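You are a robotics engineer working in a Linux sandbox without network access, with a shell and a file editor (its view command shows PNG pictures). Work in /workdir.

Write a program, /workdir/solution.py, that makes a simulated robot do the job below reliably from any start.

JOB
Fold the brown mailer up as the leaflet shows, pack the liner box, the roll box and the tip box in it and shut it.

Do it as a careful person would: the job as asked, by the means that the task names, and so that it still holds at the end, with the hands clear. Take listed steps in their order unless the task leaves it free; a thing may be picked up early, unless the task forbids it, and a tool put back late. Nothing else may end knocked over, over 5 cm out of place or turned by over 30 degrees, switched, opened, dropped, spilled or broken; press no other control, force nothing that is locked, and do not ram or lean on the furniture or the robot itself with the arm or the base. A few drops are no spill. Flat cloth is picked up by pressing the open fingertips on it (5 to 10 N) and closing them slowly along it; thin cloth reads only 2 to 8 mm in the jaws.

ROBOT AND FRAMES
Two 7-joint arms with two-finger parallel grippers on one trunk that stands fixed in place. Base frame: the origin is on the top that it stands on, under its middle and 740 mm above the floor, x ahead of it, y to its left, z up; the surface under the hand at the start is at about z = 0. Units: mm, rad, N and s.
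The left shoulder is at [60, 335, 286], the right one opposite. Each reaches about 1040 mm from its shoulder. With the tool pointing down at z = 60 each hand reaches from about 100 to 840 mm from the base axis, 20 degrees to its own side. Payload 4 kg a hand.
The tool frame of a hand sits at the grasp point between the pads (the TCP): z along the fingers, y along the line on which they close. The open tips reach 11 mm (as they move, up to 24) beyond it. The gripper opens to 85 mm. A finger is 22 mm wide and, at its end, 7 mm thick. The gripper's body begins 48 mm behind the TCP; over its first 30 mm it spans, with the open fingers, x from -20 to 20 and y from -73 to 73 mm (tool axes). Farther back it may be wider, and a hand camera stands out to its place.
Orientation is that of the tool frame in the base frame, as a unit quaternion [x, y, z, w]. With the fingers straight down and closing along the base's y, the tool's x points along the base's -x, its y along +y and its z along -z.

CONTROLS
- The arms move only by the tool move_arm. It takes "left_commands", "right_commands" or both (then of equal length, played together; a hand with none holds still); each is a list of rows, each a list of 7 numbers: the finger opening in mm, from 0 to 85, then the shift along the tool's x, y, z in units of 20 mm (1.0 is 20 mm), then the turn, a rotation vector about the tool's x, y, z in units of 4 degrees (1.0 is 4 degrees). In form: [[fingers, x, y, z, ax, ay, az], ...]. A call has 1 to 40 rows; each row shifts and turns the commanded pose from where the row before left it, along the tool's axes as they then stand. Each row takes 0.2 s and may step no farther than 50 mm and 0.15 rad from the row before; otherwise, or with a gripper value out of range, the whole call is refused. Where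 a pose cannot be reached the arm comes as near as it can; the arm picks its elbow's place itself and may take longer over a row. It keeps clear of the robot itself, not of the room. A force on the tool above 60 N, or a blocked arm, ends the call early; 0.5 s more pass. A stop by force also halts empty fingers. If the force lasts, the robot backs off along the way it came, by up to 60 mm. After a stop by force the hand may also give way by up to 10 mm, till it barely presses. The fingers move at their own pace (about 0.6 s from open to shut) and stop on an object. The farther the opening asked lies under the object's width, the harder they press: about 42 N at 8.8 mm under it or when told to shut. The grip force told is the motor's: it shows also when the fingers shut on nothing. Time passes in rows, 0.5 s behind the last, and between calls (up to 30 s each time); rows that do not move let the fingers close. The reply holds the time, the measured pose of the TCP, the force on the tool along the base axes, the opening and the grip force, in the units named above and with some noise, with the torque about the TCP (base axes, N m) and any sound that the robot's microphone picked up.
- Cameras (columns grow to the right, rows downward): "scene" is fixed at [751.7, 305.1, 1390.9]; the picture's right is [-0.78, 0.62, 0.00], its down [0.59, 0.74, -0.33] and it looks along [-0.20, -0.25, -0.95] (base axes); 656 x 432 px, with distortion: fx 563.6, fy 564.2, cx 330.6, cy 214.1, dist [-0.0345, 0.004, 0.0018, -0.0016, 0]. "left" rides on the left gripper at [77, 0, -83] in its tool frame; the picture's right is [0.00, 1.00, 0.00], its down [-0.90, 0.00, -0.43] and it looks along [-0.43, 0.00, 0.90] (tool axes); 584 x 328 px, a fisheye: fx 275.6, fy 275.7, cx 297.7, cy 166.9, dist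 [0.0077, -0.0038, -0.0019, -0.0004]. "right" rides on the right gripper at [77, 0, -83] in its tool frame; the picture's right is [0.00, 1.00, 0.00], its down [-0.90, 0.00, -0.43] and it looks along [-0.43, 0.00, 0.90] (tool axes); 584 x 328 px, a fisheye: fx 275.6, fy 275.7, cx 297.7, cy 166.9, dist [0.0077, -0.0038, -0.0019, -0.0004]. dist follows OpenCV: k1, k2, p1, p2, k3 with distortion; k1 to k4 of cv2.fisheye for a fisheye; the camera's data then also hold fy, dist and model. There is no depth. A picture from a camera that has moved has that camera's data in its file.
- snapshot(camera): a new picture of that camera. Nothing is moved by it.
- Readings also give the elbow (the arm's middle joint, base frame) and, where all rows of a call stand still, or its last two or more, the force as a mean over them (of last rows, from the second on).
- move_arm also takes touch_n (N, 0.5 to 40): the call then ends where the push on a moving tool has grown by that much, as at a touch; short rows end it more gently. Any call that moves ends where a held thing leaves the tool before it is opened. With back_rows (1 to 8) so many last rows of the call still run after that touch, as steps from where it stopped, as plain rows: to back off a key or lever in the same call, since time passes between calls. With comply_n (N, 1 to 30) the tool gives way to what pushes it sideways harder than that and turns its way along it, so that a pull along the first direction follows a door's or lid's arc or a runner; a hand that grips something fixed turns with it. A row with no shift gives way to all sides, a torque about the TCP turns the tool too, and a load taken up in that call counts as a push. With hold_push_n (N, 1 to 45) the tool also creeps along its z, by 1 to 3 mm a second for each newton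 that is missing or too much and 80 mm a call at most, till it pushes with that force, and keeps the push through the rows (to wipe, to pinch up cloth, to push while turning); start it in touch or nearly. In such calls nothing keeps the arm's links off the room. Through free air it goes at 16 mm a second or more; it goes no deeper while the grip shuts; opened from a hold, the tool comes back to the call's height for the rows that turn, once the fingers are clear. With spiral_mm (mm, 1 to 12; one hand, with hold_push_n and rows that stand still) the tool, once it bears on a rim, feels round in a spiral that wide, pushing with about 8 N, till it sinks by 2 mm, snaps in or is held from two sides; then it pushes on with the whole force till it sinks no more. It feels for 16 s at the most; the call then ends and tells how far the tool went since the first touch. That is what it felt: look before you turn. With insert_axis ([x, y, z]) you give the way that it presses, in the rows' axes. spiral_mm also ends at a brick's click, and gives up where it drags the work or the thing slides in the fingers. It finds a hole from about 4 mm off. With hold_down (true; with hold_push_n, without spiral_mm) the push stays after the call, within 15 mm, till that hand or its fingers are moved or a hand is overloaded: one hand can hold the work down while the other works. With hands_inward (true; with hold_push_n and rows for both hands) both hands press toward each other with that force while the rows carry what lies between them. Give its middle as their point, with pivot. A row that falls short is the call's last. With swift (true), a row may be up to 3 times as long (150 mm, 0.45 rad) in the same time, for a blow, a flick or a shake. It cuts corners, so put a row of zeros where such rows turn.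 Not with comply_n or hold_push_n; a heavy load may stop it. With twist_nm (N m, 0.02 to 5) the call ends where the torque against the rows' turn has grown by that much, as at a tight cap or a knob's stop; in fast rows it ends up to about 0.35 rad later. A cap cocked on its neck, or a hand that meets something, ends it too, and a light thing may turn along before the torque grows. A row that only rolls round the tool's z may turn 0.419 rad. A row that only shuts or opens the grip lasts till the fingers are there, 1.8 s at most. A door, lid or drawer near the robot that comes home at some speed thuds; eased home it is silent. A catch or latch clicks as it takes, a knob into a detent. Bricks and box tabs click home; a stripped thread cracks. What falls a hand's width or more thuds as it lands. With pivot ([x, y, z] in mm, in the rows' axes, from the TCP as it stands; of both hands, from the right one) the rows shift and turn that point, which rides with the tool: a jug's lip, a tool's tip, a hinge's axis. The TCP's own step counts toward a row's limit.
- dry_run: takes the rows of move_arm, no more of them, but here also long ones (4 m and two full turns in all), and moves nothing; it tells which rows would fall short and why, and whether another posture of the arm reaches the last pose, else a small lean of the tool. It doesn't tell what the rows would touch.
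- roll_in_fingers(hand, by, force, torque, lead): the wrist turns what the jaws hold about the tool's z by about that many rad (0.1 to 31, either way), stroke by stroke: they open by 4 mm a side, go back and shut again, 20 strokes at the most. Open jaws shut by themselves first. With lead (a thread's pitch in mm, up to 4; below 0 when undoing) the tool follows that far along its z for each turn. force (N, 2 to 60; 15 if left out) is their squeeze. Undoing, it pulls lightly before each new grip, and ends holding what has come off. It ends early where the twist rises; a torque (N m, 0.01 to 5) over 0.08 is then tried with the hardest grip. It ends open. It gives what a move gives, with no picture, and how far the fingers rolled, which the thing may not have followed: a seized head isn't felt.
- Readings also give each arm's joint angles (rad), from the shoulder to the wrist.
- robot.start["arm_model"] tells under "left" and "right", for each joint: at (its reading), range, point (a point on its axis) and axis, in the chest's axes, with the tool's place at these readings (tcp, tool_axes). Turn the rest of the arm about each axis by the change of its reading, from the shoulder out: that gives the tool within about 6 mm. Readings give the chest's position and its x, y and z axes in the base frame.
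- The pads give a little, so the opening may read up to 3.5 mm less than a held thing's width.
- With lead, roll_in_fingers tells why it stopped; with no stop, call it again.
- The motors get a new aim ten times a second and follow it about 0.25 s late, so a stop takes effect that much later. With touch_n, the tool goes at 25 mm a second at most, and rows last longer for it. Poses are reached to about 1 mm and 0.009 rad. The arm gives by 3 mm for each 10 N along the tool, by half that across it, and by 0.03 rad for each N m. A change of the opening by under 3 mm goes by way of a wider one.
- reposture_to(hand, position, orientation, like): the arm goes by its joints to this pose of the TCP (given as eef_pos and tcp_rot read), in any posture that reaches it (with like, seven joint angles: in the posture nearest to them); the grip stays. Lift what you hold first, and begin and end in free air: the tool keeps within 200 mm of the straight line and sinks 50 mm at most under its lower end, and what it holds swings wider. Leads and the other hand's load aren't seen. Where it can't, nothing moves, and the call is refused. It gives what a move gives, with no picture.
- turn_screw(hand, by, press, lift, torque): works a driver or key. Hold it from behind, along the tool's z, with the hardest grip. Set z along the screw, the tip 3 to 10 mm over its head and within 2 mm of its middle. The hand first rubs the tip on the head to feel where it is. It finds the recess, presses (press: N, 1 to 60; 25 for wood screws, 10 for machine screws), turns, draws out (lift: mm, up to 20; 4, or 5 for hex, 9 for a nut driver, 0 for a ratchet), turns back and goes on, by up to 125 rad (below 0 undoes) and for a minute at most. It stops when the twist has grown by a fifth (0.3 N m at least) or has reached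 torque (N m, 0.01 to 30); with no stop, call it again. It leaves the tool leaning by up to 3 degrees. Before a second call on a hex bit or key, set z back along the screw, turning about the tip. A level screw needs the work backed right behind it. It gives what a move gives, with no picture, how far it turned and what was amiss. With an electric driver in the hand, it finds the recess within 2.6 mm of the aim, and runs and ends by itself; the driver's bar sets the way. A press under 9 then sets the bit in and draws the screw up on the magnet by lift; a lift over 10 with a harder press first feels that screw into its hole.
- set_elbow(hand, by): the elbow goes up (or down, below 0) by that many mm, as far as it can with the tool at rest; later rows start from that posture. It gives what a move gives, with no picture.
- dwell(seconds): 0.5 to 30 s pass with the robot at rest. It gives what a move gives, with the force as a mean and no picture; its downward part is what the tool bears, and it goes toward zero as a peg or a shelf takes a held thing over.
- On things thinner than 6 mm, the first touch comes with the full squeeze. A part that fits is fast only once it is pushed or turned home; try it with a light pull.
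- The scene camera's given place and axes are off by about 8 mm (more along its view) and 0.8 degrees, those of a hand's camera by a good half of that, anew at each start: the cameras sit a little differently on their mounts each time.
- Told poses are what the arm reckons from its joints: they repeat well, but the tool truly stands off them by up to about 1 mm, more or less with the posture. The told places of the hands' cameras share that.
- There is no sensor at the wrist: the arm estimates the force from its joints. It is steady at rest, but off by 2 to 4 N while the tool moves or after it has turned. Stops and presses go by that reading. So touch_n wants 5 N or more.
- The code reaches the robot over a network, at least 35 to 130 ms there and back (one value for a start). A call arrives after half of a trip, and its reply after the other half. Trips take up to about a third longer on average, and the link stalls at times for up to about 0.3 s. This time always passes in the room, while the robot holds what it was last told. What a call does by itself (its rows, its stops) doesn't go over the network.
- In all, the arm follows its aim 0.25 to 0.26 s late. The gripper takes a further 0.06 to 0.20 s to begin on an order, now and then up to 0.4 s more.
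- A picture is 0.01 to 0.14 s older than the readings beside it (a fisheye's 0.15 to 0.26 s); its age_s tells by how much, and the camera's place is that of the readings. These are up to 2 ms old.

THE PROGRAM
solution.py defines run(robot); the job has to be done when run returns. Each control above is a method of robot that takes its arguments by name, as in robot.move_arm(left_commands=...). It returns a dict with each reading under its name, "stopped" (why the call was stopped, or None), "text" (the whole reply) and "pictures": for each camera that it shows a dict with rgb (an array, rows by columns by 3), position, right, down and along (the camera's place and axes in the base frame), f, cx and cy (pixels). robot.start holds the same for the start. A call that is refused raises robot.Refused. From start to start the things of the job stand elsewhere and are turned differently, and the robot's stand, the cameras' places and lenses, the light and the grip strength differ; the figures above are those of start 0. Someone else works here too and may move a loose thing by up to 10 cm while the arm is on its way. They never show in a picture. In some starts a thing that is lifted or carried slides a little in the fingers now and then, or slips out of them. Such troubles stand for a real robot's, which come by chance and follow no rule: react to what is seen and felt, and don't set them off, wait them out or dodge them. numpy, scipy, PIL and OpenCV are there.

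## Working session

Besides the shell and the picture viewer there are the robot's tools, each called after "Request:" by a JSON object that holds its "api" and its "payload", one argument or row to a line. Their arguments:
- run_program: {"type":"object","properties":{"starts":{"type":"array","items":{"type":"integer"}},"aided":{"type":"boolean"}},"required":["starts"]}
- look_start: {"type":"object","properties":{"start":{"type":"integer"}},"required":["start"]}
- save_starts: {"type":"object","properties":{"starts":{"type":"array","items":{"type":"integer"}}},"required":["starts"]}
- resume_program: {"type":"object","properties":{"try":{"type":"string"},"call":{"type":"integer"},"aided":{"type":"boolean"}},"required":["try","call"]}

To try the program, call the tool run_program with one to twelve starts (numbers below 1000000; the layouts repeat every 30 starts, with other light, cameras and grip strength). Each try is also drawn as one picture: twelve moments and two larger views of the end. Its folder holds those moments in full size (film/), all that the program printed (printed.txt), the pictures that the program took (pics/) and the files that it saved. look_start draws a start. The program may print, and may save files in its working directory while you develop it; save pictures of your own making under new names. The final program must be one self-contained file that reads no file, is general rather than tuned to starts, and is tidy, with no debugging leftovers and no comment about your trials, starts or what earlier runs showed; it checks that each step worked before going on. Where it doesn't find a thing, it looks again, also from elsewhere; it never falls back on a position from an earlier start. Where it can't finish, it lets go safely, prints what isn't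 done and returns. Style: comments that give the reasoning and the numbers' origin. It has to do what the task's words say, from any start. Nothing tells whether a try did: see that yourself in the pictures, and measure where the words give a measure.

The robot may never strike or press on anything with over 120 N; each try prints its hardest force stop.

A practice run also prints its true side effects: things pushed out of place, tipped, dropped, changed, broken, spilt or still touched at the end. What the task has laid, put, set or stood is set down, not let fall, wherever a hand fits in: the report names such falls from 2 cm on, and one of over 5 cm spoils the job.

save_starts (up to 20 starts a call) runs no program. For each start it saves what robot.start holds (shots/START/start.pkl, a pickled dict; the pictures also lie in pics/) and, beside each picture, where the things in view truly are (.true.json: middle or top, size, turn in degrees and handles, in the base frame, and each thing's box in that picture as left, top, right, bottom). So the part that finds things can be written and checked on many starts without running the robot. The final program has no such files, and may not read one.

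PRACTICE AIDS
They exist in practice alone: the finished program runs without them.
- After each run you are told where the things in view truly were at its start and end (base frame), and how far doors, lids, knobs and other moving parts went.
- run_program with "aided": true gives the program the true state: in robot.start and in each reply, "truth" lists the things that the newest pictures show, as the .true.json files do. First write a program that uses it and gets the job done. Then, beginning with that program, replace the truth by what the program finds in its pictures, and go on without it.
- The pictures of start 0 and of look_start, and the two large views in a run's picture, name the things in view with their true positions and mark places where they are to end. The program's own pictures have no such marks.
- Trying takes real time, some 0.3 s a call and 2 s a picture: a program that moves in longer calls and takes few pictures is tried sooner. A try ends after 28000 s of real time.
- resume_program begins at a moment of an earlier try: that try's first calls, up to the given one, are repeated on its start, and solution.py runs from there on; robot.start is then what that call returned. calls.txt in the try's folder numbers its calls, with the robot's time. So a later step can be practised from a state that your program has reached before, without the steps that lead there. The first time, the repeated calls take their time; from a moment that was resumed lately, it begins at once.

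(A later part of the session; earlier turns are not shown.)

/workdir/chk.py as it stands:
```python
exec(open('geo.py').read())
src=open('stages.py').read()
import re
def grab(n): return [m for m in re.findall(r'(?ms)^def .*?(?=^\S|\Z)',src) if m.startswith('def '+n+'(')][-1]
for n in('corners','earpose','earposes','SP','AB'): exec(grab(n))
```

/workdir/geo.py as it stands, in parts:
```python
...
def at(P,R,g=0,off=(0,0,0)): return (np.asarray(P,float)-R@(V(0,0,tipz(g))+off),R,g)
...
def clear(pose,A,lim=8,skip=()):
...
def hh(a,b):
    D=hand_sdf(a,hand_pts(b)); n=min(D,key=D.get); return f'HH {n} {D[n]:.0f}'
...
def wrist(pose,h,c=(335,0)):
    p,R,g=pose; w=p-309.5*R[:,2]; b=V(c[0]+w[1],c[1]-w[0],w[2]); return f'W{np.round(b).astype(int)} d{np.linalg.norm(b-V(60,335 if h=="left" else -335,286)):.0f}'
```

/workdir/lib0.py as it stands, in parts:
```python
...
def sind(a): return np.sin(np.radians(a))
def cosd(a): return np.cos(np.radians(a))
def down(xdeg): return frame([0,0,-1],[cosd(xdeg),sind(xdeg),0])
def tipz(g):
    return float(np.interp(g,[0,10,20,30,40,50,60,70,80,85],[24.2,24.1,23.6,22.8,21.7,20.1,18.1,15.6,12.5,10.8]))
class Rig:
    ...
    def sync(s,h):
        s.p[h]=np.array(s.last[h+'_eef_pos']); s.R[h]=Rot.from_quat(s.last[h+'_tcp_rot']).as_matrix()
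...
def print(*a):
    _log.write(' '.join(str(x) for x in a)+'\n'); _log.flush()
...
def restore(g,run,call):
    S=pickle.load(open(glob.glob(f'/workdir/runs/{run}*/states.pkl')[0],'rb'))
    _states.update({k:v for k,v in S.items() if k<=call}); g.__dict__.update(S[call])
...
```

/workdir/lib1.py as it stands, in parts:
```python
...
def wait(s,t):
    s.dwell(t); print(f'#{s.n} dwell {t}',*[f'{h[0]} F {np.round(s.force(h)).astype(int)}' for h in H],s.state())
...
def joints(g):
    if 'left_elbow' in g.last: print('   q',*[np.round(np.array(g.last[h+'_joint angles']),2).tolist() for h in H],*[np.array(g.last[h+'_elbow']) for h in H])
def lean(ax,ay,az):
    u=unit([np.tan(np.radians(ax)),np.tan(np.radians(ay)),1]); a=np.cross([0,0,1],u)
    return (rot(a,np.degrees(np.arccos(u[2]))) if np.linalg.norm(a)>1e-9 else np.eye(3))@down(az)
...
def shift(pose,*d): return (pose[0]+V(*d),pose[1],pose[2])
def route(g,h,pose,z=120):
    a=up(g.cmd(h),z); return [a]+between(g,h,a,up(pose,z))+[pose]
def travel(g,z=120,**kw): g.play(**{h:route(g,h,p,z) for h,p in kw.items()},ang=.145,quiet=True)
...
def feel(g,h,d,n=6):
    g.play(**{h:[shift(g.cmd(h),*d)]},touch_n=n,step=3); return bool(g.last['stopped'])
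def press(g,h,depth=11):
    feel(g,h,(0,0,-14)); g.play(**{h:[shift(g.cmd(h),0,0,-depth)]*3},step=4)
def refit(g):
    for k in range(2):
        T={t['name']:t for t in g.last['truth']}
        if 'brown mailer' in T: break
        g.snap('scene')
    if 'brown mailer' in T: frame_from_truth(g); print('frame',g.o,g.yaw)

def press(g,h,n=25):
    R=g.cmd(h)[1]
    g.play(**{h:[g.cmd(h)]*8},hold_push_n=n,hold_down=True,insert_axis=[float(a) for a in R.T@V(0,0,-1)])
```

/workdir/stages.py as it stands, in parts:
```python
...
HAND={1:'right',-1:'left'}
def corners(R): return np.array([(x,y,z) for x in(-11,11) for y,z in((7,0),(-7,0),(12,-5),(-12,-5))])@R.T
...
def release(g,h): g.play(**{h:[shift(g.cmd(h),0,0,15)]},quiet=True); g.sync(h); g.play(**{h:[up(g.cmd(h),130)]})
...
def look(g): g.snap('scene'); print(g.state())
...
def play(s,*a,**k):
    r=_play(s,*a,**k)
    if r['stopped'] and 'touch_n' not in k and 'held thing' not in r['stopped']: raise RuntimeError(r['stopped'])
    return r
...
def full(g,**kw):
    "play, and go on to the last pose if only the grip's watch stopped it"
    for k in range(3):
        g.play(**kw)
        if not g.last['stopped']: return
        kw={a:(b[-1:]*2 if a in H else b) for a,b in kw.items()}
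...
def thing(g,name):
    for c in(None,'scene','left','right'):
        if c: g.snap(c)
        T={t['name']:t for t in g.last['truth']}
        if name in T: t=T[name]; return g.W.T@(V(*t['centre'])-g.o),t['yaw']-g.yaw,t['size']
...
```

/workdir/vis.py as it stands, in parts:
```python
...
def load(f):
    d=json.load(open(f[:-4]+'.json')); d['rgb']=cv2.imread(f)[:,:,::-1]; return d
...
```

View /workdir/runs/033_start27/film.png

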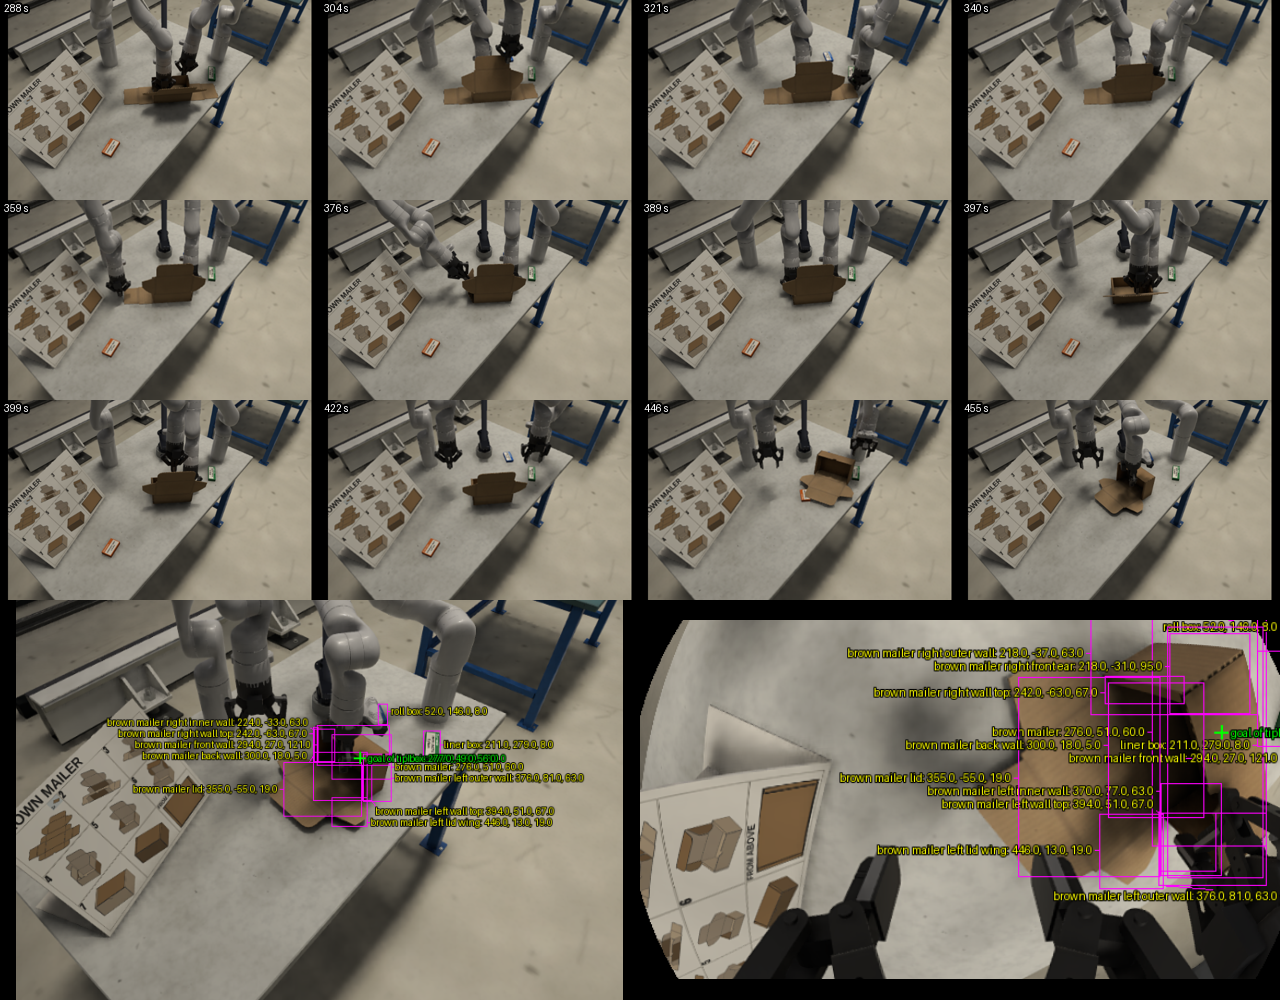

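```bash
cd /workdir && ./lg | tail -60; cat runs/033*/printed.txt | tail -20; tail -30 runs/033*/calls.txt | cut -c1-200
```

```text
#113 L tip [-95.7 16.8 10.7] err [-0.6 -2.9 -3.3] F [2 -3 -9] gap 9.3 8.0  | M [-1 2 2] y0 LIW 98 LWT 83 
frame [344. -1. 0.] -90.0
#114 L tip [-94.6 15.3 9.1] err [-0.6 -2.5 -4.9] F [-2 -7 36] gap 9.6 7.9  | LIW 93 LWT 87 
#116  R tip [38.3 -3.7 105.] err [1. 0.1 -1.9] F [-3 -2 -3] | LIW 91 LWT 90 
#118  R tip [263.9 -6.7 -0.4] err [1. -0.7 5.6] F [0 0 0] | LIW 89 LWT 91 
#120  R tip [251.6 -6.6 0.3] err [3.5 0.1 0.4] F [1 -1 1] | M [1 1 2] y0 t1 
edge 244.5 -0.3999999999999986
#122  R tip [204.6 -7.1 63.1] err [0.4 -1. 1.3] F [4 -2 4] | M [0 1 2] y-1 LIW 87 LWT 93 RIW 58 RWT 13 
#123  R tip [261.4 -5.4 8.] err [-0.1 0.6 -0.3] F [-2 -2 1] | M [0 1 2] y-1 RIW 26 RWT 0 
#124  R tip [192.4 -5.9 45.7] err [0.4 0.1 0.9] F [1 -3 0] | M [0 1 3] y-1 t1 RIW 51 ROW 11 RWT 11 
#125  R tip [169.1 -6.1 74.2] err [0.9 -0.1 0.1] F [1 -2 2] | M [0 1 3] y-1 t1 RIW 47 ROW 32 
#126  R tip [113.4 -6.8 102.7] err [0.3 -0.8 0.6] F [-1 -3 1] | M [0 1 3] y-1 t1 RBE 87 RIW 39 ROW 71 RWT 7 
| M [0 1 3] y-1 t1 
#129  R tip [89.2 -6.8 86.6] err [0.7 -0.8 1.5] F [1 -3 1] gap 70.1 0.2 | M [0 1 2] y-1 t1 RBE 90 RIW 46 ROW 90 RWT 10 
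#130  R tip [85.3 -6.1 37.6] err [0.4 0. 1.3] F [-3 -1 1] gap 29.4 1.3 | M [0 1 2] y-1 RIW 137 
#131  R tip [93.2 -5.9 34.3] err [-1.1 0. 2.2] F [-4 0 5] gap 13.9 9.5 | M [0 1 2] y-1 RIW 127 RWT 44 
| M [0 1 2] y-1 
#133  R tip [95.1 16. 19.9] err [0.3 -3.9 1.9] F [1 -8 8] gap 9.6 6.6 | M [0 6 2] y1 LIW 86 LWT 95 RIW 120 RWT 59 
 TEXT heard: click, click
#134  R tip [95. 18.5 9.1] err [0.2 -1.4 -8.9] F [1 -5 33] gap 9.9 7.4 | M [0 6 2] y1 RIW 94 RWT 86 
| M [0 6 2] y1 
frame [350. -1. 0.] -89.0
#136  R tip [94.8 19.5 11.9] err [-0.2 -0.6 -10.1] F [1 -5 6] gap 30.1 0.0 | M [0 1 2] y1 
#137  R tip [94.4 -9.1 98.9] err [-0.5 0.7 -11.2] F [-1 -1 1] gap 30.1 0.0 RESYNC | M [1 0 3] y0 t1 
#140  R tip [0.3 122.6 143.9] err [0.2 0.5 -1.9] F [-1 -3 1] | M [2 -1 2] y-1 t1 BW 85 lid -40 
| M [2 -1 2] y-1 t1 
#142  R tip [-0.2 18.9 175.8] err [-0.2 1.1 -0.7] F [0 -1 0] | M [2 -2 3] y-1 t1 lid -8 
| M [2 -2 3] y-1 t1 
#145 L tip [-94.6 19.9 10.7] err [0.6 -0.2 -11.3] F [-1 -2 6] gap 30.1 0.1 | M [1 4 2] y0 
#146 L tip [-93.3 -10.1 116.7] err [1.8 -0.3 -13.4] F [0 1 1] gap 30.1 0.0 RESYNC | M [1 4 2] y0 
frame [354. -2. 0.] -89.0
 TEXT left hand out of reach, approached as far as the arm can: row 10 (row 10: joint 4 at its end (1 is at the shoulder); short by 7.0 mm and 0.0 rad)
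 q [0.77, 0.13, -0.9, 2.53, 0.19, 0.55, 1.24] [0.01, 0.15, -0.49, 2.11, 0.08, 0.92, 2.6] [100.1 301.9 703.9] [119. -335.9 702.]
 TEXT left hand out of reach, approached as far as the arm can: row 1 (row 1: joint 4 at its end (1 is at the shoulder); short by 8.0 mm and 0.0 rad)
 TEXT left hand out of reach, approached as far as the arm can: row 1 (row 1: joint 4 at its end (1 is at the shoulder); short by 31.0 mm and 0.0 rad)
#149 L tip [-154.4 -299.1 103.6] err [-1.1 0.3 96.] F [-1 1 0] gap 58.0 0.2 RESYNC | 
#150 L tip [-152.3 -299.4 119.4] err [0.9 -0. 0.2] F [0 -1 0] gap 38.1 0.1 | 
#153 L tip [-32. 3.8 6.7] err [1.1 -0.2 3.5] F [1 -2 2] gap 38.1 0.1 | 
#154 L tip [-31.7 3.8 8.5] err [0. 0. 0.] F [1 -1 0] gap 49.9 0.0 | 
#155 L tip [-16.9 3.8 116.9] err [-0.5 -0.1 -0.5] F [1 -1 0] gap 49.9 0.0 | 
 q [-0.61, 0.48, -1.45, 2.1, 0.55, 1.05, 2.01] [-0.06, 0.92, -0.21, 1.3, 0.2, 0.94, 2.43] [209. 448. 662.] [391.9 -356.3 543.1]
#159 R tip [304.1 282.6 5.] err [0.2 -0.2 0.1] F [-1 -1 1] gap 45.9 22.6 | 
#160 R tip [304. 281.7 119.4] err [0.1 -1. -0.5] F [0 -1 0] gap 45.9 22.2 | 
#163 R tip [33.3 4.5 8.1] err [0.3 0.5 4.2] F [0 1 -1] gap 45.9 22.2 | M [-189 -201 33] y-32 t33 TF -20 
#164 R tip [33.1 4.5 9.3] err [0. 0. 0.] F [0 1 -1] gap 52.4 0.1 | M [-189 -201 33] y-32 t33 
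#165 R tip [17.4 4.7 118.] err [-0.4 0.2 -0.2] F [0 1 -1] gap 52.4 0.0 | M [-187 -199 36] y-32 t36 
 TEXT left hand out of reach, approached as far as the arm can: row 22 (row 22: joint 4 at its end (1 is at the shoulder); short by 31.0 mm and 0.0 rad)
 q [-1.2, -0.27, -1.19, 2.53, -0.38, 0.75, 0.6] [0.02, 0.14, -0.47, 2.11, 0.09, 0.91, 2.61] [8. 223. 689.] [116.9 -335.1 703.]
 TEXT left hand out of reach, approached as far as the arm can: row 1 (row 1: joint 4 at its end (1 is at the shoulder); short by 6.0 mm and 0.0 rad)
 TEXT left hand out of reach, approached as far as the arm can: row 1 (row 1: joint 4 at its end (1 is at the shoulder); short by 38.0 mm and 0.0 rad)
#169 L tip [-282. -135.9 124.8] err [1.6 2.4 117.5] F [3 -1 -2] gap 53.6 0.1 RESYNC | M [-166 -163 59] y-32 t76 
 TEXT left hand out of reach, approached as far as the arm can: row 1 (row 1: joint 4 at its end (1 is at the shoulder); short by 4.0 mm and 0.017 rad)
#170 L tip [-283. -136. 121.8] err [0.6 2.3 2.5] F [4 0 -1] gap 33.5 0.0 | M [-166 -163 59] y-32 t76 
 TEXT stopped in row 6 (left hand): the force on the tool passed its limit at 83 N (the readings are from after the stop); the commanded pose is now the measured one
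Traceback (most recent call last):
  File "solution.py", line 13, in run
    w=pick(g,'left','liner box',60); place(g,'left',w,0,0,19,0,180); look(g)
                                     ~~~~~^^^^^^^^^^^^^^^^^^^^^^^^^
  File "<string>", line 307, in place
  File "<string>", line 214, in play
RuntimeError: stopped in row 6 (left hand): the force on the tool passed its limit at 83 N (the readings are from after the stop); the commanded pose is now the measured one
143 399.4 s snapshot
144 401.3 s move_arm
145 402.5 s move_arm
146 404.1 s move_arm
147 407.1 s move_arm
148 407.9 s move_arm
149 409.0 s move_arm
150 409.8 s move_arm
151 412.6 s move_arm
152 414.4 s move_arm
153 416.5 s move_arm
154 418.1 s move_arm
155 419.9 s move_arm
156 421.6 s move_arm
157 424.8 s move_arm
158 426.0 s move_arm
159 427.8 s move_arm
160 429.0 s move_arm
161 432.1 s move_arm
162 433.9 s move_arm
163 435.8 s move_arm
164 437.2 s move_arm
165 439.0 s move_arm
166 440.6 s move_arm
167 446.1 s move_arm
168 446.9 s move_arm
169 447.8 s move_arm
170 449.1 s move_arm
171 453.1 s move_arm
172 454.8 s move_arm
```

```bash
cd /workdir
cat >> stages.py <<'E'
def wingpose(s,phi,beta,R,l=35,w=38):
    u=V(0,-sind(beta),cosd(beta)); n=V(0,-cosd(beta),-sind(beta)); X=V(s,0,0)
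    m=X*sind(phi)-n*cosd(phi); P=V(s*87,59,72.5)+l*u+w*(X*cosd(phi)+n*sind(phi))+1.5*m
    return at(P-m*(corners(R)@m).min(),R)
WING=[(-25,-15,32,22),(0,-5,32,15),(20,5,32,10),(45,5,32,5),(70,0,32,0),(95,-5,32,-8),(120,-10,28,-16),(140,-15,20,-20),(155,-20,14,-20),(165,-22,10,-20)]
def wingposes(s): return [wingpose(s,p,b,lean(s*ax,ay,-90)) for p,b,ax,ay in WING]
def rimpose(s,z=82): return at((s*103,-20,z),lean(s*22,-15,90-90*s))
def lidpts(e,t,a,b):
    u=V(-cosd(e),sind(e)); n=V(sind(e),cosd(e)); v=V(-cosd(e-t),sind(e-t)); m=V(sind(e-t),cosd(e-t)); T=V(59,72.5)+114.5*u
    return T-a*u+1.5*n,T+b*v+1.5*m
def apose(e,a,lam,gap,X=10):
    A=lidpts(e,0,a,0)[0]; m=A-gap/2*V(cosd(lam),sind(lam)); return at((X,*m),lean(0,-lam,0),gap)
def vpose(e,t,a,b,X=10):
    A,B=lidpts(e,t,a,b); d=A-B; return apose(e,a,np.degrees(np.arctan2(d[1],d[0])),float(np.linalg.norm(d)),X)
def tuckpose(e,t,gap,b=25,X=30):
    v=V(-cosd(e-t),sind(e-t)); P=V(59,72.5)+114.5*V(-cosd(e),sind(e))+b*v; R=lean(0,e-t-90,0)
    return (V(X,*P)-24*R[:,2],R,gap)
E
cat > c1.py <<'E'
exec(open('chk.py').read())
exec(src[src.index('def wingpose(s,phi'):])
B={'FW':90,'BW':90,'FE':90,'BE':90,'OW':90,'WT':90,'IW':90}
for (p,b,ax,ay),P in zip(WING,wingposes(1)):
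    print(p,b,clear(P,{**B,'lid':b,'RLW':max(p,0),'LLW':97}),'| holder',clear(rimpose(-1,74),{**B,'lid':b+8,'LLW':0},skip=('LOW','LWT','LIW')),clear(rimpose(-1,74),{**B,'lid':b+8,'LLW':97},skip=('LOW','LWT','LIW')),hh(P,rimpose(-1,74)),wrist(P,'right'))
for e,t in((100,0),(115,30),(130,70),(135,98)):
    P=tuckpose(e,t,3); print('tuck',e,t,clear(P,{**B,'lid':90-e,'TF':t,'LW':97}),hh(P,rimpose(-1,74)),wrist(P,'right'))
for e,t,P in [(e,t,apose(e,a,l,g)) for e,t,a,l,g in((110,52,20,-15,85),(90,52,20,-15,85),(70,52,20,-15,85),(55,52,18,-22,85),(46,52,15,-25,80),(46,52,15,-25,58))]+[(e,t,vpose(e,t,a,b)) for e,t,a,b in((45,55,15,48),(44,70,18,48),(42,85,22,48),(40,100,26,47),(38,113,30,46),(33,113,32,46),(28,110,32,46))]:
    print('V',e,t,np.round(P[2]),np.round(np.degrees(np.arctan2(P[1][1,2],-P[1][2,2]))),clear(P,{**B,'lid':90-e,'TF':t,'LW':97}),'|',clear(rimpose(-1,74),{**B,'lid':90-e,'TF':t,'LW':97},skip=('LOW','LWT','LIW')),hh(P,rimpose(-1,74)),wrist(P,'right'))
E
python3 c1.py; python3 - <<'E'
import json,numpy as np
for n in range(30):
    T={t['name']:t for t in json.load(open(f'/workdir/shots/{n}/pics/000_scene.true.json'))} if isinstance(json.load(open(f'/workdir/shots/{n}/pics/000_scene.true.json')),list) else None
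    if T is None: print(json.load(open(f'/workdir/shots/{n}/pics/000_scene.true.json')).keys()); break
    o=f"{n:2d} M {np.round(T['brown mailer']['centre'][:2]).astype(int)} {T['brown mailer']['yaw']:.0f}"
    for k in('liner box','roll box','tip box'):
        if k in T:
            c=np.array(T[k]['centre'][:2]); o+=f" | {k[0]} {c.round().astype(int)} y{T[k]['yaw']:.0f} L{np.linalg.norm(c-[60,335]):.0f} R{np.linalg.norm(c-[60,-335]):.0f}"
        else: o+=f' | {k[0]} hidden'
    print(o)
E
```

```text
-25 -15  | holder LFE:pad 5 LFE:pad 5 HH back 228 W[ 541 -282  366] d491
0 -5 RLW:pad 0, RLW:link -1 | holder LFE:pad 5 LFE:pad 5 HH back 229 W[ 483 -297  382] d436
20 5 RLW:pad 1, RLW:link 7 | holder LFE:pad 5 LFE:pad 5 HH back 225 W[ 439 -302  387] d394
45 5 RLW:pad 1, RLW:back 0, RLW:link 5 | holder LFE:pad 5 LFE:pad 5 HH link 216 W[ 398 -300  388] d355
70 0 RLW:pad 2, RLW:back 1, RLW:link 1 | holder LFE:pad 5 LFE:pad 5 HH link 201 W[ 363 -288  390] d323
95 -5 RLW:pad 2, RLW:back 0, RLW:link 2 | holder LFE:pad 5 LFE:pad 5 HH link 179 W[ 319 -269  392] d288
120 -10 RLW:pad 1, RLW:link 7 | holder LFE:pad 5 LFE:pad 5 HH link 155 W[ 280 -230  399] d269
140 -15 RLW:pad 0 | holder LFE:pad 5 LFE:pad 5 HH link 128 W[ 263 -173  412] d288
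155 -20 RLW:pad 0 | holder LFE:pad 5 LFE:pad 5 HH link 112 W[ 270 -133  420] d320
165 -22 RLW:pad 0 | holder LFE:pad 5 LFE:pad 5 HH link 104 W[ 276 -108  422] d342
tuck 100 0 TF:pad -0, TF:link 5 HH back 148 W[476 -30 538] d574
tuck 115 30 TF:pad -0, TF:link 5 HH link 148 W[411 -30 533] d527
tuck 130 70 TF:pad -0, TF:link 5 HH block 118 W[288 -30 471] d423
tuck 135 98 TF:pad -0, TF:link 5 HH block 81 W[189 -30 369] d341
V 110 52 85 -15.0 lid:pad -2, TF:pad -2, TF:palm -7 | LFE:pad 5 HH back 95 W[470 -10 481] d558
V 90 52 85 -15.0 lid:pad 0, TF:pad 5 | LFE:pad 5 HH pad 91 W[437 -10 487] d537
V 70 52 85 -15.0 lid:pad 1, TF:pad 6 | LFE:pad 5 HH block 77 W[405 -10 482] d513
V 55 52 85 -22.0 lid:pad 0 | LFE:pad 5 HH block 73 W[420 -10 465] d517
V 46 52 80 -25.0 lid:pad 0 | LFE:pad 5 HH block 69 W[426 -10 454] d517
V 46 52 58 -25.0 lid:pad 0 | LFE:pad 5 HH block 72 W[438 -10 455] d526
V 45 55 59.0 -3.0 lid:pad 0, TF:pad -0 | LFE:pad 5 HH block 65 W[310 -10 473] d451
V 44 70 58.0 8.0 lid:pad 0, TF:pad -0 | LFE:pad 5 HH block 62 W[250 -10 461] d415
V 42 85 56.0 19.0 lid:pad 0, TF:pad -0 | LFE:pad 5 HH block 57 W[195 -10 438] d383
V 40 100 52.0 28.0 lid:pad 0, TF:pad 0 | LFE:pad 5 HH block 54 W[149 -10 409] d359
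V 38 113 46.0 35.0 lid:pad 0, TF:pad 1 | LFE:pad 5 HH block 51 W[119 -10 382] d344
V 33 113 47.0 38.0 lid:pad 0, TF:pad 1 | LFE:pad 5 HH block 49 W[104 -10 365] d337
V 28 110 49.0 41.0 FW:pad 4, lid:pad 0, TF:pad 1 | LFE:pad 5, LLW:pad 8 HH block 48 W[ 89 -10 347] d332
dict_keys(['time_s', 'things'])
```

```bash
cd /workdir && cat >> stages.py <<'E'
WING=[(-25,-15,32,26),(0,-5,32,22),(20,5,32,14),(45,5,34,5),(70,0,35,0),(95,-5,34,-8),(120,-10,28,-16),(140,-15,20,-20),(155,-20,14,-20),(165,-22,10,-20)]
def rimhold(g,s,n=25):
    h=HAND[s]; travel(g,130,**{h:rimpose(s)}); press(g,h,n)
def wing(g,s):
    h=HAND[s]; P=wingposes(s); out=shift(P[0],s*75,0,0)
    g.play(**{h:route(g,h,shift(out,0,-130,0),130)+[out,P[0]]},quiet=True)
    g.play(**{h:P[1:4]},step=10); g.play(**{h:P[4:7]},step=10); g.play(**{h:P[7:]+P[-1:]},step=10); look(g)
    g.wait(10)
    g.play(**{h:P[8:4:-1]+[shift(P[5],s*25,0,0),shift(P[5],s*50,-50,30)]},step=20); look(g)
def tuck(g,h):
    P=tuckpose(98,0,85); g.play(**{h:route(g,h,shift(P,0,0,70),300)+[P]},quiet=True)
    full(g,**{h:[tuckpose(98,0,w) for w in(60,40,20,8,0,0)]}); look(g)
    full(g,**{h:[tuckpose(e,t,0) for e,t in((104,12),(110,25),(116,38))]},step=10)
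    full(g,**{h:[tuckpose(e,t,0) for e,t in((122,52),(128,68),(133,84),(135,100),(135,100))]},step=10); look(g)
    g.wait(10)
    full(g,**{h:[tuckpose(e,t,0) for e,t in((130,85),(118,70),(104,58))]},step=15)
    full(g,**{h:[tuckpose(104,58,w) for w in(10,25,40)]+[tuckpose(104,58,40,85)]},step=20); look(g)
def shut(g,h):
    P=[apose(e,a,l,w) for e,a,l,w in((115,20,-15,85),(100,20,-15,85),(85,20,-15,85),(70,20,-15,85),(55,18,-22,85),(46,15,-25,80),(46,15,-25,58))]
    g.play(**{h:route(g,h,shift(P[0],0,0,80),270)+P[:1]},quiet=True)
    full(g,**{h:P[1:5]},step=15); full(g,**{h:P[5:]+P[-1:]},step=15); look(g)
    for q in((45,55,15,48),(44,70,22,48),(42,85,32,48),(40,100,40,47),(38,113,46,46),(33,113,46,46),(27,110,48,46)):
        full(g,**{h:[vpose(*q)]*2},step=10)
    look(g)
    full(g,**{h:[apose(27,48,28,w) for w in(65,80)]})
    full(g,**{h:[apose(20,30,15,85),apose(10,25,5,85)]},step=10); look(g)
    g.wait(3)
    full(g,**{h:[shift(apose(10,25,5,85),0,0,70)]},step=15); look(g)
    T=lambda z:at((10,-35,z),lean(0,-5,0))
    g.play(**{h:[T(135)]*3+[T(100),T(82)]},step=10); look(g); press(g,h,15); look(g); g.wait(10)
    release(g,h); look(g); g.wait(5)
def pick(g,h,name,az0):
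    c,yaw,size=thing(g,name); w=size[1]
    az=az0+(yaw-az0+90)%180-90
    P=lambda z,gap:(V(c[0],c[1],z+tipz(w)),down(az),gap)
    if c[1]>0: travel(g,160,**{h:(V(260,-40,160),down(-90),w+24)})
    travel(g,160,**{h:P(30,w+24)}); joints(g)
    g.play(**{h:[P(4,w+24)]},step=10,quiet=True); g.play(**{h:[P(4,w-6)]*4}); g.play(**{h:[P(130,w-6)]})
    if c[1]>0: travel(g,160,**{h:(V(260,-40,160),down(-90),w-6)})
    return w
def place(g,h,w,x,y,z,tilt,az):
    R=lean(tilt,0,az); P=lambda dz,gap,dy=0:(V(x,y+dy,z+4+dz)-R[:,2]*tipz(w),R,gap)
    travel(g,160,**{h:P(100,w-6,-50)}); g.play(**{h:[P(85,w-6),P(12,w-6)]},step=15)
    feel(g,h,(0,0,-16),5); p=g.cmd(h)
    full(g,**{h:[(p[0],p[1],w+6)]*3}); full(g,**{h:[(p[0]-R[:,2]*85,p[1],w+6),(p[0]-R[:,2]*110-V(0,50,0),p[1],w+6)]},step=20)
    print('   ',[(t['name'],g.W.T@(V(*t['centre'])-g.o),t['yaw']-g.yaw,t['tilt']) for t in g.last['truth'] if t['name'].endswith('box')])
E
cat > solution.py <<'E'
exec(open('/workdir/stages.py').read())
def run(robot):
    g=Rig(robot); restore(g,'033',146); g.sync('left'); g.sync('right')
    g.play(left=[(V(-200,-30,200),down(-90),0),(V(-430,100,250),down(-90),0)],quiet=True)
    w=pick(g,'right','roll box',170); place(g,'right',w,-33,2,3,8,-90)
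    w=pick(g,'right','tip box',200); place(g,'right',w,33,2,3,-8,-90)
    w=pick(g,'right','liner box',170); place(g,'right',w,0,0,19,0,0)
    g.play(right=[(V(200,-50,160),down(-90),0)],left=[(V(-230,-50,160),down(-90),0)],quiet=True); look(g); refit(g)
    rimhold(g,1); wing(g,-1); release(g,'right'); refit(g)
    rimhold(g,-1); wing(g,1); refit(g); tuck(g,'right'); refit(g); shut(g,'right'); release(g,'left'); look(g)
E
python3 - <<'E'
import json,numpy as np
for n in range(30):
    T={t['name']:t for t in json.load(open(f'/workdir/shots/{n}/pics/000_scene.true.json'))['things']}
    o=f"{n:2d} M {np.round(T['brown mailer']['centre'][:2]).astype(int)} {T['brown mailer']['yaw']:.0f}"
    for k in('liner box','roll box','tip box'):
        if k in T:
            c=np.array(T[k]['centre'][:2]); o+=f" | {k[0]} {c.round().astype(int)} y{T[k]['yaw']:.0f} L{np.linalg.norm(c-[60,335]):.0f} R{np.linalg.norm(c-[60,-335]):.0f}"
        else: o+=f' | {k[0]} hidden'
    print(o)
E
```

```text
 0 M [446 -82] 127 | l [195 149] y158 L230 R502 | r [295 279] y147 L242 R657 | t [ 786 -224] y-128 L916 R734
 1 M [485 -69] 108 | l [282 117] y-31 L311 R504 | r [190 224] y-11 L171 R574 | t [ 753 -335] y-122 L964 R693
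 2 M [339   5] 137 | l [281 309] y-13 L223 R681 | r [ 44 179] y-31 L157 R514 | t [ 692 -251] y47 L862 R638
 3 M [ 354 -222] 89 | l [233  77] y-12 L311 R447 | r [379 158] y-86 L365 R587 | t [ 261 -588] y21 L945 R323
 4 M [393  -9] 168 | l [ 49 141] y178 L194 R476 | r [219 239] y96 L186 R596 | t [ 663 -253] y125 L842 R609
 5 M [404  22] 121 | l [126 104] y-166 L240 R444 | r [217 256] y-87 L176 R611 | t [ 710 -156] y-100 L815 R674
 6 M [ 414 -127] 145 | l [183 171] y65 L205 R521 | r [110 -41] y-137 L379 R298 | t [ 682 -257] y100 L859 R627
 7 M [474  -1] 139 | l [236 302] y-36 L179 R661 | r [157  83] y-26 L270 R429 | t [ 754 -184] y104 L867 R710
 8 M [395  87] 150 | l [179 329] y44 L119 R675 | r [108  94] y88 L246 R432 | t [ 659 -103] y-139 L742 R642
 9 M [493 -22] 90 | l [203 329] y93 L143 R679 | r [274 229] y-147 L239 R603 | t [ 685 -145] y-156 L788 R653
10 M [465 -42] 44 | l [ 71 118] y22 L217 R453 | r [192 316] y73 L133 R664 | t [ 633 -209] y-43 L790 R587
11 M [369 -13] 115 | l [121 201] y-179 L147 R539 | r [225 287] y-65 L172 R644 | t [ 806 -302] y-6 L981 R747
12 M [ 434 -169] 143 | l [317 144] y165 L320 R544 | r [133 -33] y31 L375 R311 | t [ 551 -423] y-148 L903 R499
13 M [418 -52] 170 | l [114 187] y36 L158 R525 | r [336 153] y-147 L331 R561 | t [ 729 -257] y43 L893 R674
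14 M [413 -12] 152 | l [ 74 179] y-87 L157 R514 | r [249 207] y-47 L228 R574 | t [ 786 -144] y-60 L870 R751
15 M [ 461 -206] 59 | l [460 267] y-120 L406 R723 | r [371  94] y-50 L393 R530 | t [ 504 -520] y-146 L963 R481
16 M [433  -4] 167 | l [147 247] y6 L124 R588 | r [136  10] y-66 L334 R353 | t [ 685 -275] y-131 L873 R628
17 M [ 430 -117] 34 | l [163 234] y147 L144 R578 | r [ 91 179] y135 L159 R515 | t [ 788 -206] y-67 L907 R739
18 M [ 418 -176] 104 | l [163  22] y106 L330 R372 | r [221 116] y-77 L272 R479 | t [ 723 -428] y-26 L1011 R669
19 M [ 257 -190] 72 | l [440  20] y-120 L494 R520 | r [372 153] y-29 L361 R579 | t [ 280 -626] y-42 L986 R365
20 M [ 318 -115] -114 | l [179 309] y-124 L122 R655 | r [246 234] y46 L212 R599 | t [ 611 -369] y38 L894 R552
21 M [416 159] 130 | l [ 39 121] y95 L215 R456 | r [192 385] y0 L141 R732 | t [ 668 -297] y50 L877 R609
22 M [480  46] 172 | l [245 307] y-42 L187 R668 | r [ 72 147] y101 L188 R482 | t [ 721 -230] y168 L870 R669
23 M [509 -80] 120 | l [172  30] y78 L325 R382 | r [ 95 165] y154 L174 R501 | t [ 754 -200] y-105 L876 R707
24 M [ 451 -105] 116 | l [201 265] y-122 L157 R616 | r [357 197] y-59 L327 R609 | t [ 715 -273] y-97 L894 R658
25 M [437 -50] 103 | l [135 132] y178 L216 R473 | r [188 348] y-142 L129 R695 | t [ 738 -267] y-22 L907 R681
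26 M [ 481 -153] 111 | l [304 103] y-91 L337 R501 | r [516  52] y-158 L537 R598 | t [ 442 -582] y-135 L993 R455
27 M [315  -7] -126 | l [215 253] y-14 L175 R608 | r [ 52 146] y5 L189 R481 | t [ 642 -301] y150 L862 R583
28 M [496 -21] 144 | l [200  25] y67 L340 R386 | r [187 276] y-15 L140 R624 | t [ 758 -259] y-159 L917 R702
29 M [391  -6] 170 | l [178 243] y-19 L150 R590 | r [373 245] y-6 L326 R659 | t [ 710 -311] y-115 L916 R650
```

```bash
cd /workdir && python3 - <<'E'
s=open('stages.py').read()
i=s.rindex('def pick(')
t=s[i:].replace("def pick(g,h,name,az0):","def pick(g,h,name,az0,zg=4):").replace("P(4,","P(zg,").replace("def place(g,h,w,x,y,z,tilt,az):","def place(g,h,w,x,y,z,tilt,az,zg=4):").replace("z+4+dz","z+zg+dz")
open('stages.py','w').write(s[:i]+t)
s=open('solution.py').read().replace("'liner box',170); place(g,'right',w,0,0,19,0,0)","'liner box',100,8); place(g,'right',w,0,-8,19,0,0,8)")
open('solution.py','w').write(s)
E
```

```text
(no output)
```

Request:
{"api": "resume_program", "payload": {
  "try": "033_start27",
  "call": 146,
  "aided": true
}}

```text
start 27: the program ran to its end; ended at 629 s after 96 calls; force stops 0; side effects: none; picture: runs/034_start27/film.png
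truly, at the start (base frame, mm): brown mailer middle [315.0, -7.0, 2.0], turned -126.0 degrees; liner box middle [215.0, 253.0, 8.0], turned -14.0 degrees; brown mailer inside top [318.0, -10.0, 3.0], turned -126.0 degrees; roll box middle [52.0, 146.0, 8.0], turned 5.0 degrees; tip box middle [642.0, -301.0, 8.0], turned 150.0 degrees; brown mailer tuck flap middle [539.0, -169.0, 2.0], turned to -0.0 degrees (shut 90.0, open 0.0); brown mailer right lid wing middle [400.0, -209.0, 2.0], turned to 0.0 degrees (shut 90.0, open 0.0); brown mailer lid middle [467.0, -117.0, 2.0], turned to -0.0 degrees (shut 90.0, open 0.0); brown mailer left inner wall middle [438.0, 164.0, 2.0], turned to -0.0 degrees (shut 90.0, open 0.0); brown mailer left wall top middle [416.0, 133.0, 2.0], turned to -0.0 degrees (shut 90.0, open 0.0); brown mailer left outer wall middle [393.0, 101.0, 2.0], turned to -0.0 degrees (shut 90.0, open 0.0); brown mailer left front ear middle [310.0, 146.0, 2.0], turned to -0.0 degrees (shut 90.0, open 0.0); brown mailer left back ear middle [461.0, 37.0, 2.0], turned to 0.0 degrees (shut 90.0, open 0.0); brown mailer right back ear middle [319.0, -160.0, 2.0], turned to 0.0 degrees (shut 90.0, open 0.0); brown mailer back wall middle [391.0, -63.0, 2.0], turned to -0.0 degrees (shut 90.0, open 0.0); brown mailer left lid wing middle [533.0, -25.0, 2.0], turned to 0.0 degrees (shut 90.0, open 0.0)
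truly, at the end (base frame, mm): brown mailer middle [277.0, -7.0, 2.0], turned -90.0 degrees; liner box middle [266.0, -6.0, 27.0], turned -89.0 degrees; brown mailer inside top [281.0, -7.0, 3.0], turned -90.0 degrees; roll box middle [274.0, 28.0, 11.0], turned -179.0 degrees; tip box middle [276.0, -40.0, 11.0], turned 180.0 degrees; brown mailer left lid wing middle [343.0, 107.0, 130.0], turned to 1.2 degrees (shut 90.0, open 0.0); brown mailer left wall top middle [277.0, 88.0, 72.0], turned to 93.6 degrees (shut 90.0, open 0.0); brown mailer lid middle [344.0, -6.0, 130.0], turned to 0.1 degrees (shut 90.0, open 0.0); brown mailer left inner wall middle [277.0, 85.0, 37.0], turned to 85.9 degrees (shut 90.0, open 0.0); brown mailer left back ear middle [312.0, 89.0, 37.0], turned to 89.5 degrees (shut 90.0, open 0.0); brown mailer left outer wall middle [277.0, 92.0, 37.0], turned to 89.6 degrees (shut 90.0, open 0.0); brown mailer left front ear middle [245.0, 88.0, 35.0], turned to 89.5 degrees (shut 90.0, open 0.0); brown mailer tuck flap middle [349.0, -6.0, 219.0], turned to -0.1 degrees (shut 90.0, open 0.0); brown mailer back wall middle [339.0, -7.0, 37.0], turned to 86.5 degrees (shut 90.0, open 0.0); brown mailer front wall middle [219.0, -7.0, 37.0], turned to 90.5 degrees (shut 90.0, open 0.0); brown mailer right wall top middle [278.0, -102.0, 73.0], turned to 85.9 degrees (shut 90.0, open 0.0)
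truly, parts that move: brown mailer tuck flap turns from 90 (shut) to 0 (open) degrees: -0 at the start, -0.1 to 1.4 on the way, -0.1 at the end; brown mailer right lid wing turns from 90 (shut) to 0 (open) degrees: 0 at the start, 0 to 1.7 on the way, 1.4 at the end; brown mailer lid turns from 90 (shut) to 0 (open) degrees: -0 at the start, -40.3 to 10.9 on the way, 0.1 at the end; brown mailer left inner wall turns from 90 (shut) to 0 (open) degrees: -0 at the start, -0 to 98.1 on the way, 85.9 at the end; brown mailer left wall top turns from 90 (shut) to 0 (open) degrees: -0 at the start, -0 to 94.8 on the way, 93.6 at the end; brown mailer left outer wall turns from 90 (shut) to 0 (open) degrees: -0 at the start, -0 to 90.3 on the way, 89.6 at the end; brown mailer left front ear turns from 90 (shut) to 0 (open) degrees: -0 at the start, -0 to 89.9 on the way, 89.5 at the end; brown mailer left back ear turns from 90 (shut) to 0 (open) degrees: 0 at the start, 0 to 89.9 on the way, 89.5 at the end
```

```bash
cd /workdir; ./lg | cut -c1-260
```

```text
 q [-0.88, 0.39, -0.86, 1.71, 0.32, 1.19, 3.06] [1.54, 0.72, -0.08, 1.73, 0.09, 0.69, -1.58] [155.1 455.9 676.1] [75. -53.1 602.]
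#151 R tip [-151.3 -295.8 3.1] err [0.8 -0.5 -0.9] F [1 0 4] gap 44.0 21.6 | M [1 4 2] y0 
#152 R tip [-150.8 -295.4 129.4] err [1.3 -0.1 -0.6] F [3 0 3] gap 44.0 21.1 | M [1 4 2] y0 
#154 R tip [-33.2 1.6 18.1] err [-0.2 -0.4 -0.9] F [-2 0 -1] gap 44.0 21.5 | M [1 4 2] y0 
#155 R tip [-33.2 1.5 9.5] err [-0.2 -0.5 6.5] F [0 0 -1] gap 44.0 22.0 | M [1 4 2] y0 
#156 R tip [-33. 1.5 10.7] err [0. 0. 0.1] F [0 0 1] gap 50.5 0.0 | M [1 4 2] y0 
#157 R tip [-17.1 -47.9 119.4] err [0.6 0.5 -0.1] F [1 0 0] gap 50.5 0.1 | M [1 4 2] y0 
 [('liner box', array([-256.3, -130.5, 8.]), 75.0, 0), ('roll box', array([-33. , 0.6, 11.]), -90.0, 0), ('tip box', array([305.1, 286.7, 8.]), 239.0, 0)]
 q [-0.88, 0.39, -0.86, 1.71, 0.32, 1.19, 3.06] [-0.29, 1.03, -0.72, 1.28, 0.7, 1.08, 2.12] [155.1 455.9 676.1] [402. -440.1 505.]
#161 R tip [303.6 288.5 4.6] err [-1.5 1.7 0.7] F [2 -1 1] gap 45.9 21.6 | M [1 4 2] y0 
#162 R tip [303.6 287.7 131.1] err [-1.5 0.9 1.2] F [2 0 0] gap 45.9 22.0 | M [1 4 2] y0 
#165 R tip [33.9 2.6 18.6] err [0.9 0.6 -0.3] F [0 0 -1] gap 45.9 21.8 | M [1 4 2] y0 
#166 R tip [33.7 2.8 10.8] err [0.7 0.8 7.9] F [2 0 1] gap 45.9 22.5 | M [1 4 2] y0 
#167 R tip [33.6 2.8 11.9] err [-0. 0. -0.1] F [2 0 0] gap 52.4 0.1 | M [0 4 2] y0 
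#168 R tip [18.6 -47.2 120.9] err [0.3 -0. -0.] F [1 0 -1] gap 52.4 0.0 | M [0 4 2] y0 
 [('liner box', array([-256.3, -130.5, 8.]), 75.0, 0), ('roll box', array([-34. , 0.6, 11.]), -89.0, 0), ('tip box', array([33. , 2.4, 11.]), -90.0, 0)]
 q [-0.88, 0.39, -0.86, 1.71, 0.32, 1.19, 3.06] [1.31, 0.94, 0.0, 1.21, -0.01, 0.99, -1.55] [155.1 455.9 676.1] [152.9 -2.1 533.]
#171 R tip [-256.1 -130.5 7.1] err [0.2 0.1 -0.9] F [4 1 5] gap 40.0 20.6 | M [0 4 2] y0 
#172 R tip [-256.6 -130.8 129.8] err [-0.4 -0.2 -0.2] F [4 0 3] gap 40.0 20.4 | M [0 4 2] y0 
#174 R tip [0.5 -8.1 38.6] err [0.6 -0.1 -0.4] F [3 0 3] gap 40.0 21.1 | M [0 4 2] y0 
#175 R tip [-0.6 -7.8 27.9] err [-0.5 0.3 4.9] F [1 0 -1] gap 40.0 20.9 | M [0 4 2] y0 
#176 R tip [0.3 -7.8 29.] err [0.9 -0. 0.1] F [0 0 -1] gap 46.5 0.1 | M [0 4 2] y0 
#177 R tip [0.3 -58.5 138.4] err [0.9 -0.8 -0.5] F [0 2 0] gap 46.5 0.1 | M [0 4 2] y0 
 [('liner box', array([-1.1, -8. , 27.]), 0.0, 0), ('roll box', array([-34. , 0.6, 11.]), -89.0, 0), ('tip box', array([33. , 2.4, 11.]), -90.0, 0)]
| M [0 4 2] y0 
frame [354. -1. 0.] -89.0
 TEXT right hand out of reach, approached as far as the arm can: row 10 (row 10: joint 6, 7 at its end (1 is at the shoulder); short by 2.0 mm and 0.052 rad)
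 TEXT right hand out of reach, approached as far as the arm can: row 1 (row 1: joint 6, 7 at its end (1 is at the shoulder); short by 0.0 mm and 0.0 rad)
#181 R tip [175.1 -46.6 124.] err [65.5 -22.3 44.2] F [-3 1 -6] | 
#183 L tip [-122.9 38.4 107.1] err [0. 0. 1.3] F [0 -1 0]  | M [2 -19 2] y10 LLW 2 lid 2 
#184 L tip [-77.3 27. 114.9] err [0.4 -0.1 1.2] F [-1 0 0]  | M [28 -33 2] y13 lid 11 
#185 L tip [-52.9 53.7 114.2] err [0.1 0.2 1.7] F [-2 0 2]  | M [82 -35 2] y7 lid 4 
| M [82 -35 2] y7 
#187 dwell 10 l F [-2 0 2] r F [-4 1 -7] | M [82 -35 2] y7 
#188 L tip [-142.6 -26.7 141.6] err [0.2 -0.3 0.9] F [0 -1 1]  | M [82 -35 2] y7 lid 0 
| M [82 -35 2] y7 
 TEXT right hand out of reach, approached as far as the arm can: row 1 (row 1: joint 6, 7 at its end (1 is at the shoulder); short by 8.0 mm and 0.0 rad)
#191 R tip [175.9 -46.8 131.5] err [-0.2 0. 0.2] F [-3 0 -7] | M [82 -35 2] y7 
frame [320. -84. 0.] -82.0
 TEXT left hand out of reach, approached as far as the arm can: row 25 (row 25: the arm would meet the other arm; short by 4.0 mm and 0.14 rad)
 TEXT left hand out of reach, approached as far as the arm can: row 4 (row 4: joint 4 at its end (1 is at the shoulder); short by 0.0 mm and 0.0 rad)
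#193 L tip [-144.3 0.1 99.] err [-0. 0.5 -21.] F [2 -1 -1]  | 
#195 R tip [123.5 38.4 105.9] err [0.5 0.1 0.1] F [-1 2 -4] | M [-2 -18 2] y-10 
#196 R tip [77.7 27.4 114.4] err [-0. 0.4 0.7] F [0 1 -4] | M [-28 -30 2] y-13 lid 10 
#197 R tip [53.2 53. 113.] err [0.3 -0.5 0.5] F [-2 1 -3] | M [-82 -31 2] y-8 lid 5 TF -0 
| M [-82 -31 2] y-8 
#199 dwell 10 l F [1 -1 -1] r F [-2 1 -3] | M [-82 -31 2] y-8 
#200 R tip [142.8 -26.9 140.5] err [0.3 -0.4 -0.3] F [-1 2 -4] | M [-82 -32 2] y-8 lid 0 
| M [-82 -32 2] y-8 
frame [277. -7. 0.] -90.0
 TEXT right hand out of reach, approached as far as the arm can: row 15 (row 15: joint 6, 7 at its end (1 is at the shoulder); short by 5.0 mm and 0.105 rad)
 TEXT right hand out of reach, approached as far as the arm can: row 1 (row 1: joint 6, 7 at its end (1 is at the shoulder); short by 3.0 mm and 0.105 rad)
#204 R tip [177.9 46.5 278.] err [158.7 -35.4 65.3] F [-3 1 -5] | 
 TEXT right hand out of reach, approached as far as the arm can: row 1 (row 1: joint 6, 7 at its end (1 is at the shoulder); short by 2.0 mm and 0.052 rad)
#206 R tip [181.6 41.2 274.9] err [161.9 -56.8 73.5] F [-3 0 -5] | 
 TEXT right hand out of reach, approached as far as the arm can: row 3 (row 3: joint 6, 7 at its end (1 is at the shoulder); short by 4.0 mm and 0.07 rad)
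#207 R tip [183.9 37.6 268.1] err [163.4 -59.9 108.6] F [-2 0 -4] | 
#209 dwell 10 l F [1 -2 -2] r F [-2 0 -4] | 
#210 R tip [206.7 44.5 323.3] err [188.4 -9.9 125.6] F [-3 -1 -7] | 
 TEXT right hand out of reach, approached as far as the arm can: row 4 (row 4: joint 6, 7 at its end (1 is at the shoulder); short by 9.0 mm and 0.0 rad)
#211 R tip [212.9 43.7 330.3] err [193.4 31.3 87.3] F [-3 1 -6] gap 39.7 0.1 | 
frame [277. -7. 0.] -90.0
 TEXT right hand out of reach, approached as far as the arm can: row 7 (row 7: joint 4 at its end (1 is at the shoulder); short by 7.0 mm and 0.122 rad)
#214 R tip [208.8 103.6 372.8] err [205.7 127.2 199.1] F [-3 3 -7] | 
#215 R tip [202.4 108.7 365.] err [204.1 123.9 198.1] F [-3 4 -6] gap 58.3 0.0 | 
#217 R tip [194.5 116.6 359.3] err [195.7 148.2 208.1] F [-3 3 -6] gap 59.5 0.1 | 
 TEXT right hand out of reach, approached as far as the arm can: row 2 (row 2: joint 6, 7 at its end (1 is at the shoulder); short by 6.0 mm and 0.07 rad)
#218 R tip [193.5 116.3 353.1] err [194. 148.3 212.9] F [-3 3 -6] gap 61.7 0.0 | 
 TEXT right hand out of reach, approached as far as the arm can: row 1 (row 1: joint 6, 7 at its end (1 is at the shoulder); short by 3.0 mm and 0.017 rad)
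#219 R tip [192.5 116. 349.4] err [193.1 144.9 221.7] F [-2 3 -6] gap 61.7 0.0 | 
 TEXT right hand out of reach, approached as far as the arm can: row 2 (row 2: joint 6, 7 at its end (1 is at the shoulder); short by 5.0 mm and 0.052 rad)
#220 R tip [190.8 115.5 343.2] err [191.5 139.9 225.2] F [-3 3 -5] gap 59.2 0.0 | 
 TEXT right hand out of reach, approached as far as the arm can: row 1 (row 1: joint 6, 7 at its end (1 is at the shoulder); short by 3.0 mm and 0.035 rad)
#221 R tip [189.4 114.5 337.9] err [190.6 134.2 226.9] F [-3 2 -5] gap 53.3 0.1 | 
 TEXT right hand out of reach, approached as far as the arm can: row 1 (row 1: joint 6, 7 at its end (1 is at the shoulder); short by 8.0 mm and 0.07 rad)
#222 R tip [189.4 115.5 336.8] err [190.6 139.7 233.5] F [-3 2 -5] gap 52.7 0.1 | 
 TEXT right hand out of reach, approached as far as the arm can: row 1 (row 1: joint 6, 7 at its end (1 is at the shoulder); short by 4.0 mm and 0.017 rad)
#223 R tip [189. 115.9 335.9] err [190. 143.8 242.1] F [-3 2 -6] gap 55.2 0.0 | 
 TEXT right hand out of reach, approached as far as the arm can: row 1 (row 1: joint 6, 7 at its end (1 is at the shoulder); short by 5.0 mm and 0.017 rad)
#225 R tip [190.5 116.2 336.2] err [190.1 152.3 252.9] F [-3 1 -6] gap 65.1 0.0 | 
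#226 R tip [192.6 135.7 369.8] err [189.8 201.6 278.9] F [-3 3 -6] | 
#228 dwell 3 l F [2 -1 -1] r F [-4 3 -6] | 
#229 R tip [238.2 92.9 400.5] err [235.5 158.9 239.6] F [-4 4 -6] | 
#231 R tip [190.8 117.5 338.] err [196.6 141. 244.2] F [-3 4 -6] | 
#233 R tip [159. 146.2 317.1] err [164.8 169.7 223.3] F [-2 2 -7] | 
#235 dwell 10 l F [3 -1 -1] r F [-4 4 -7] | 
#237 R tip [149.2 155.8 325.5] err [-0.1 0. 0.] F [-3 3 -7] | 
#239 dwell 5 l F [4 0 -1] r F [-3 4 -6] | 
#241 L tip [-65.9 23. 113.1] err [0.1 -0.5 -0.3] F [2 0 -1]  | 
```

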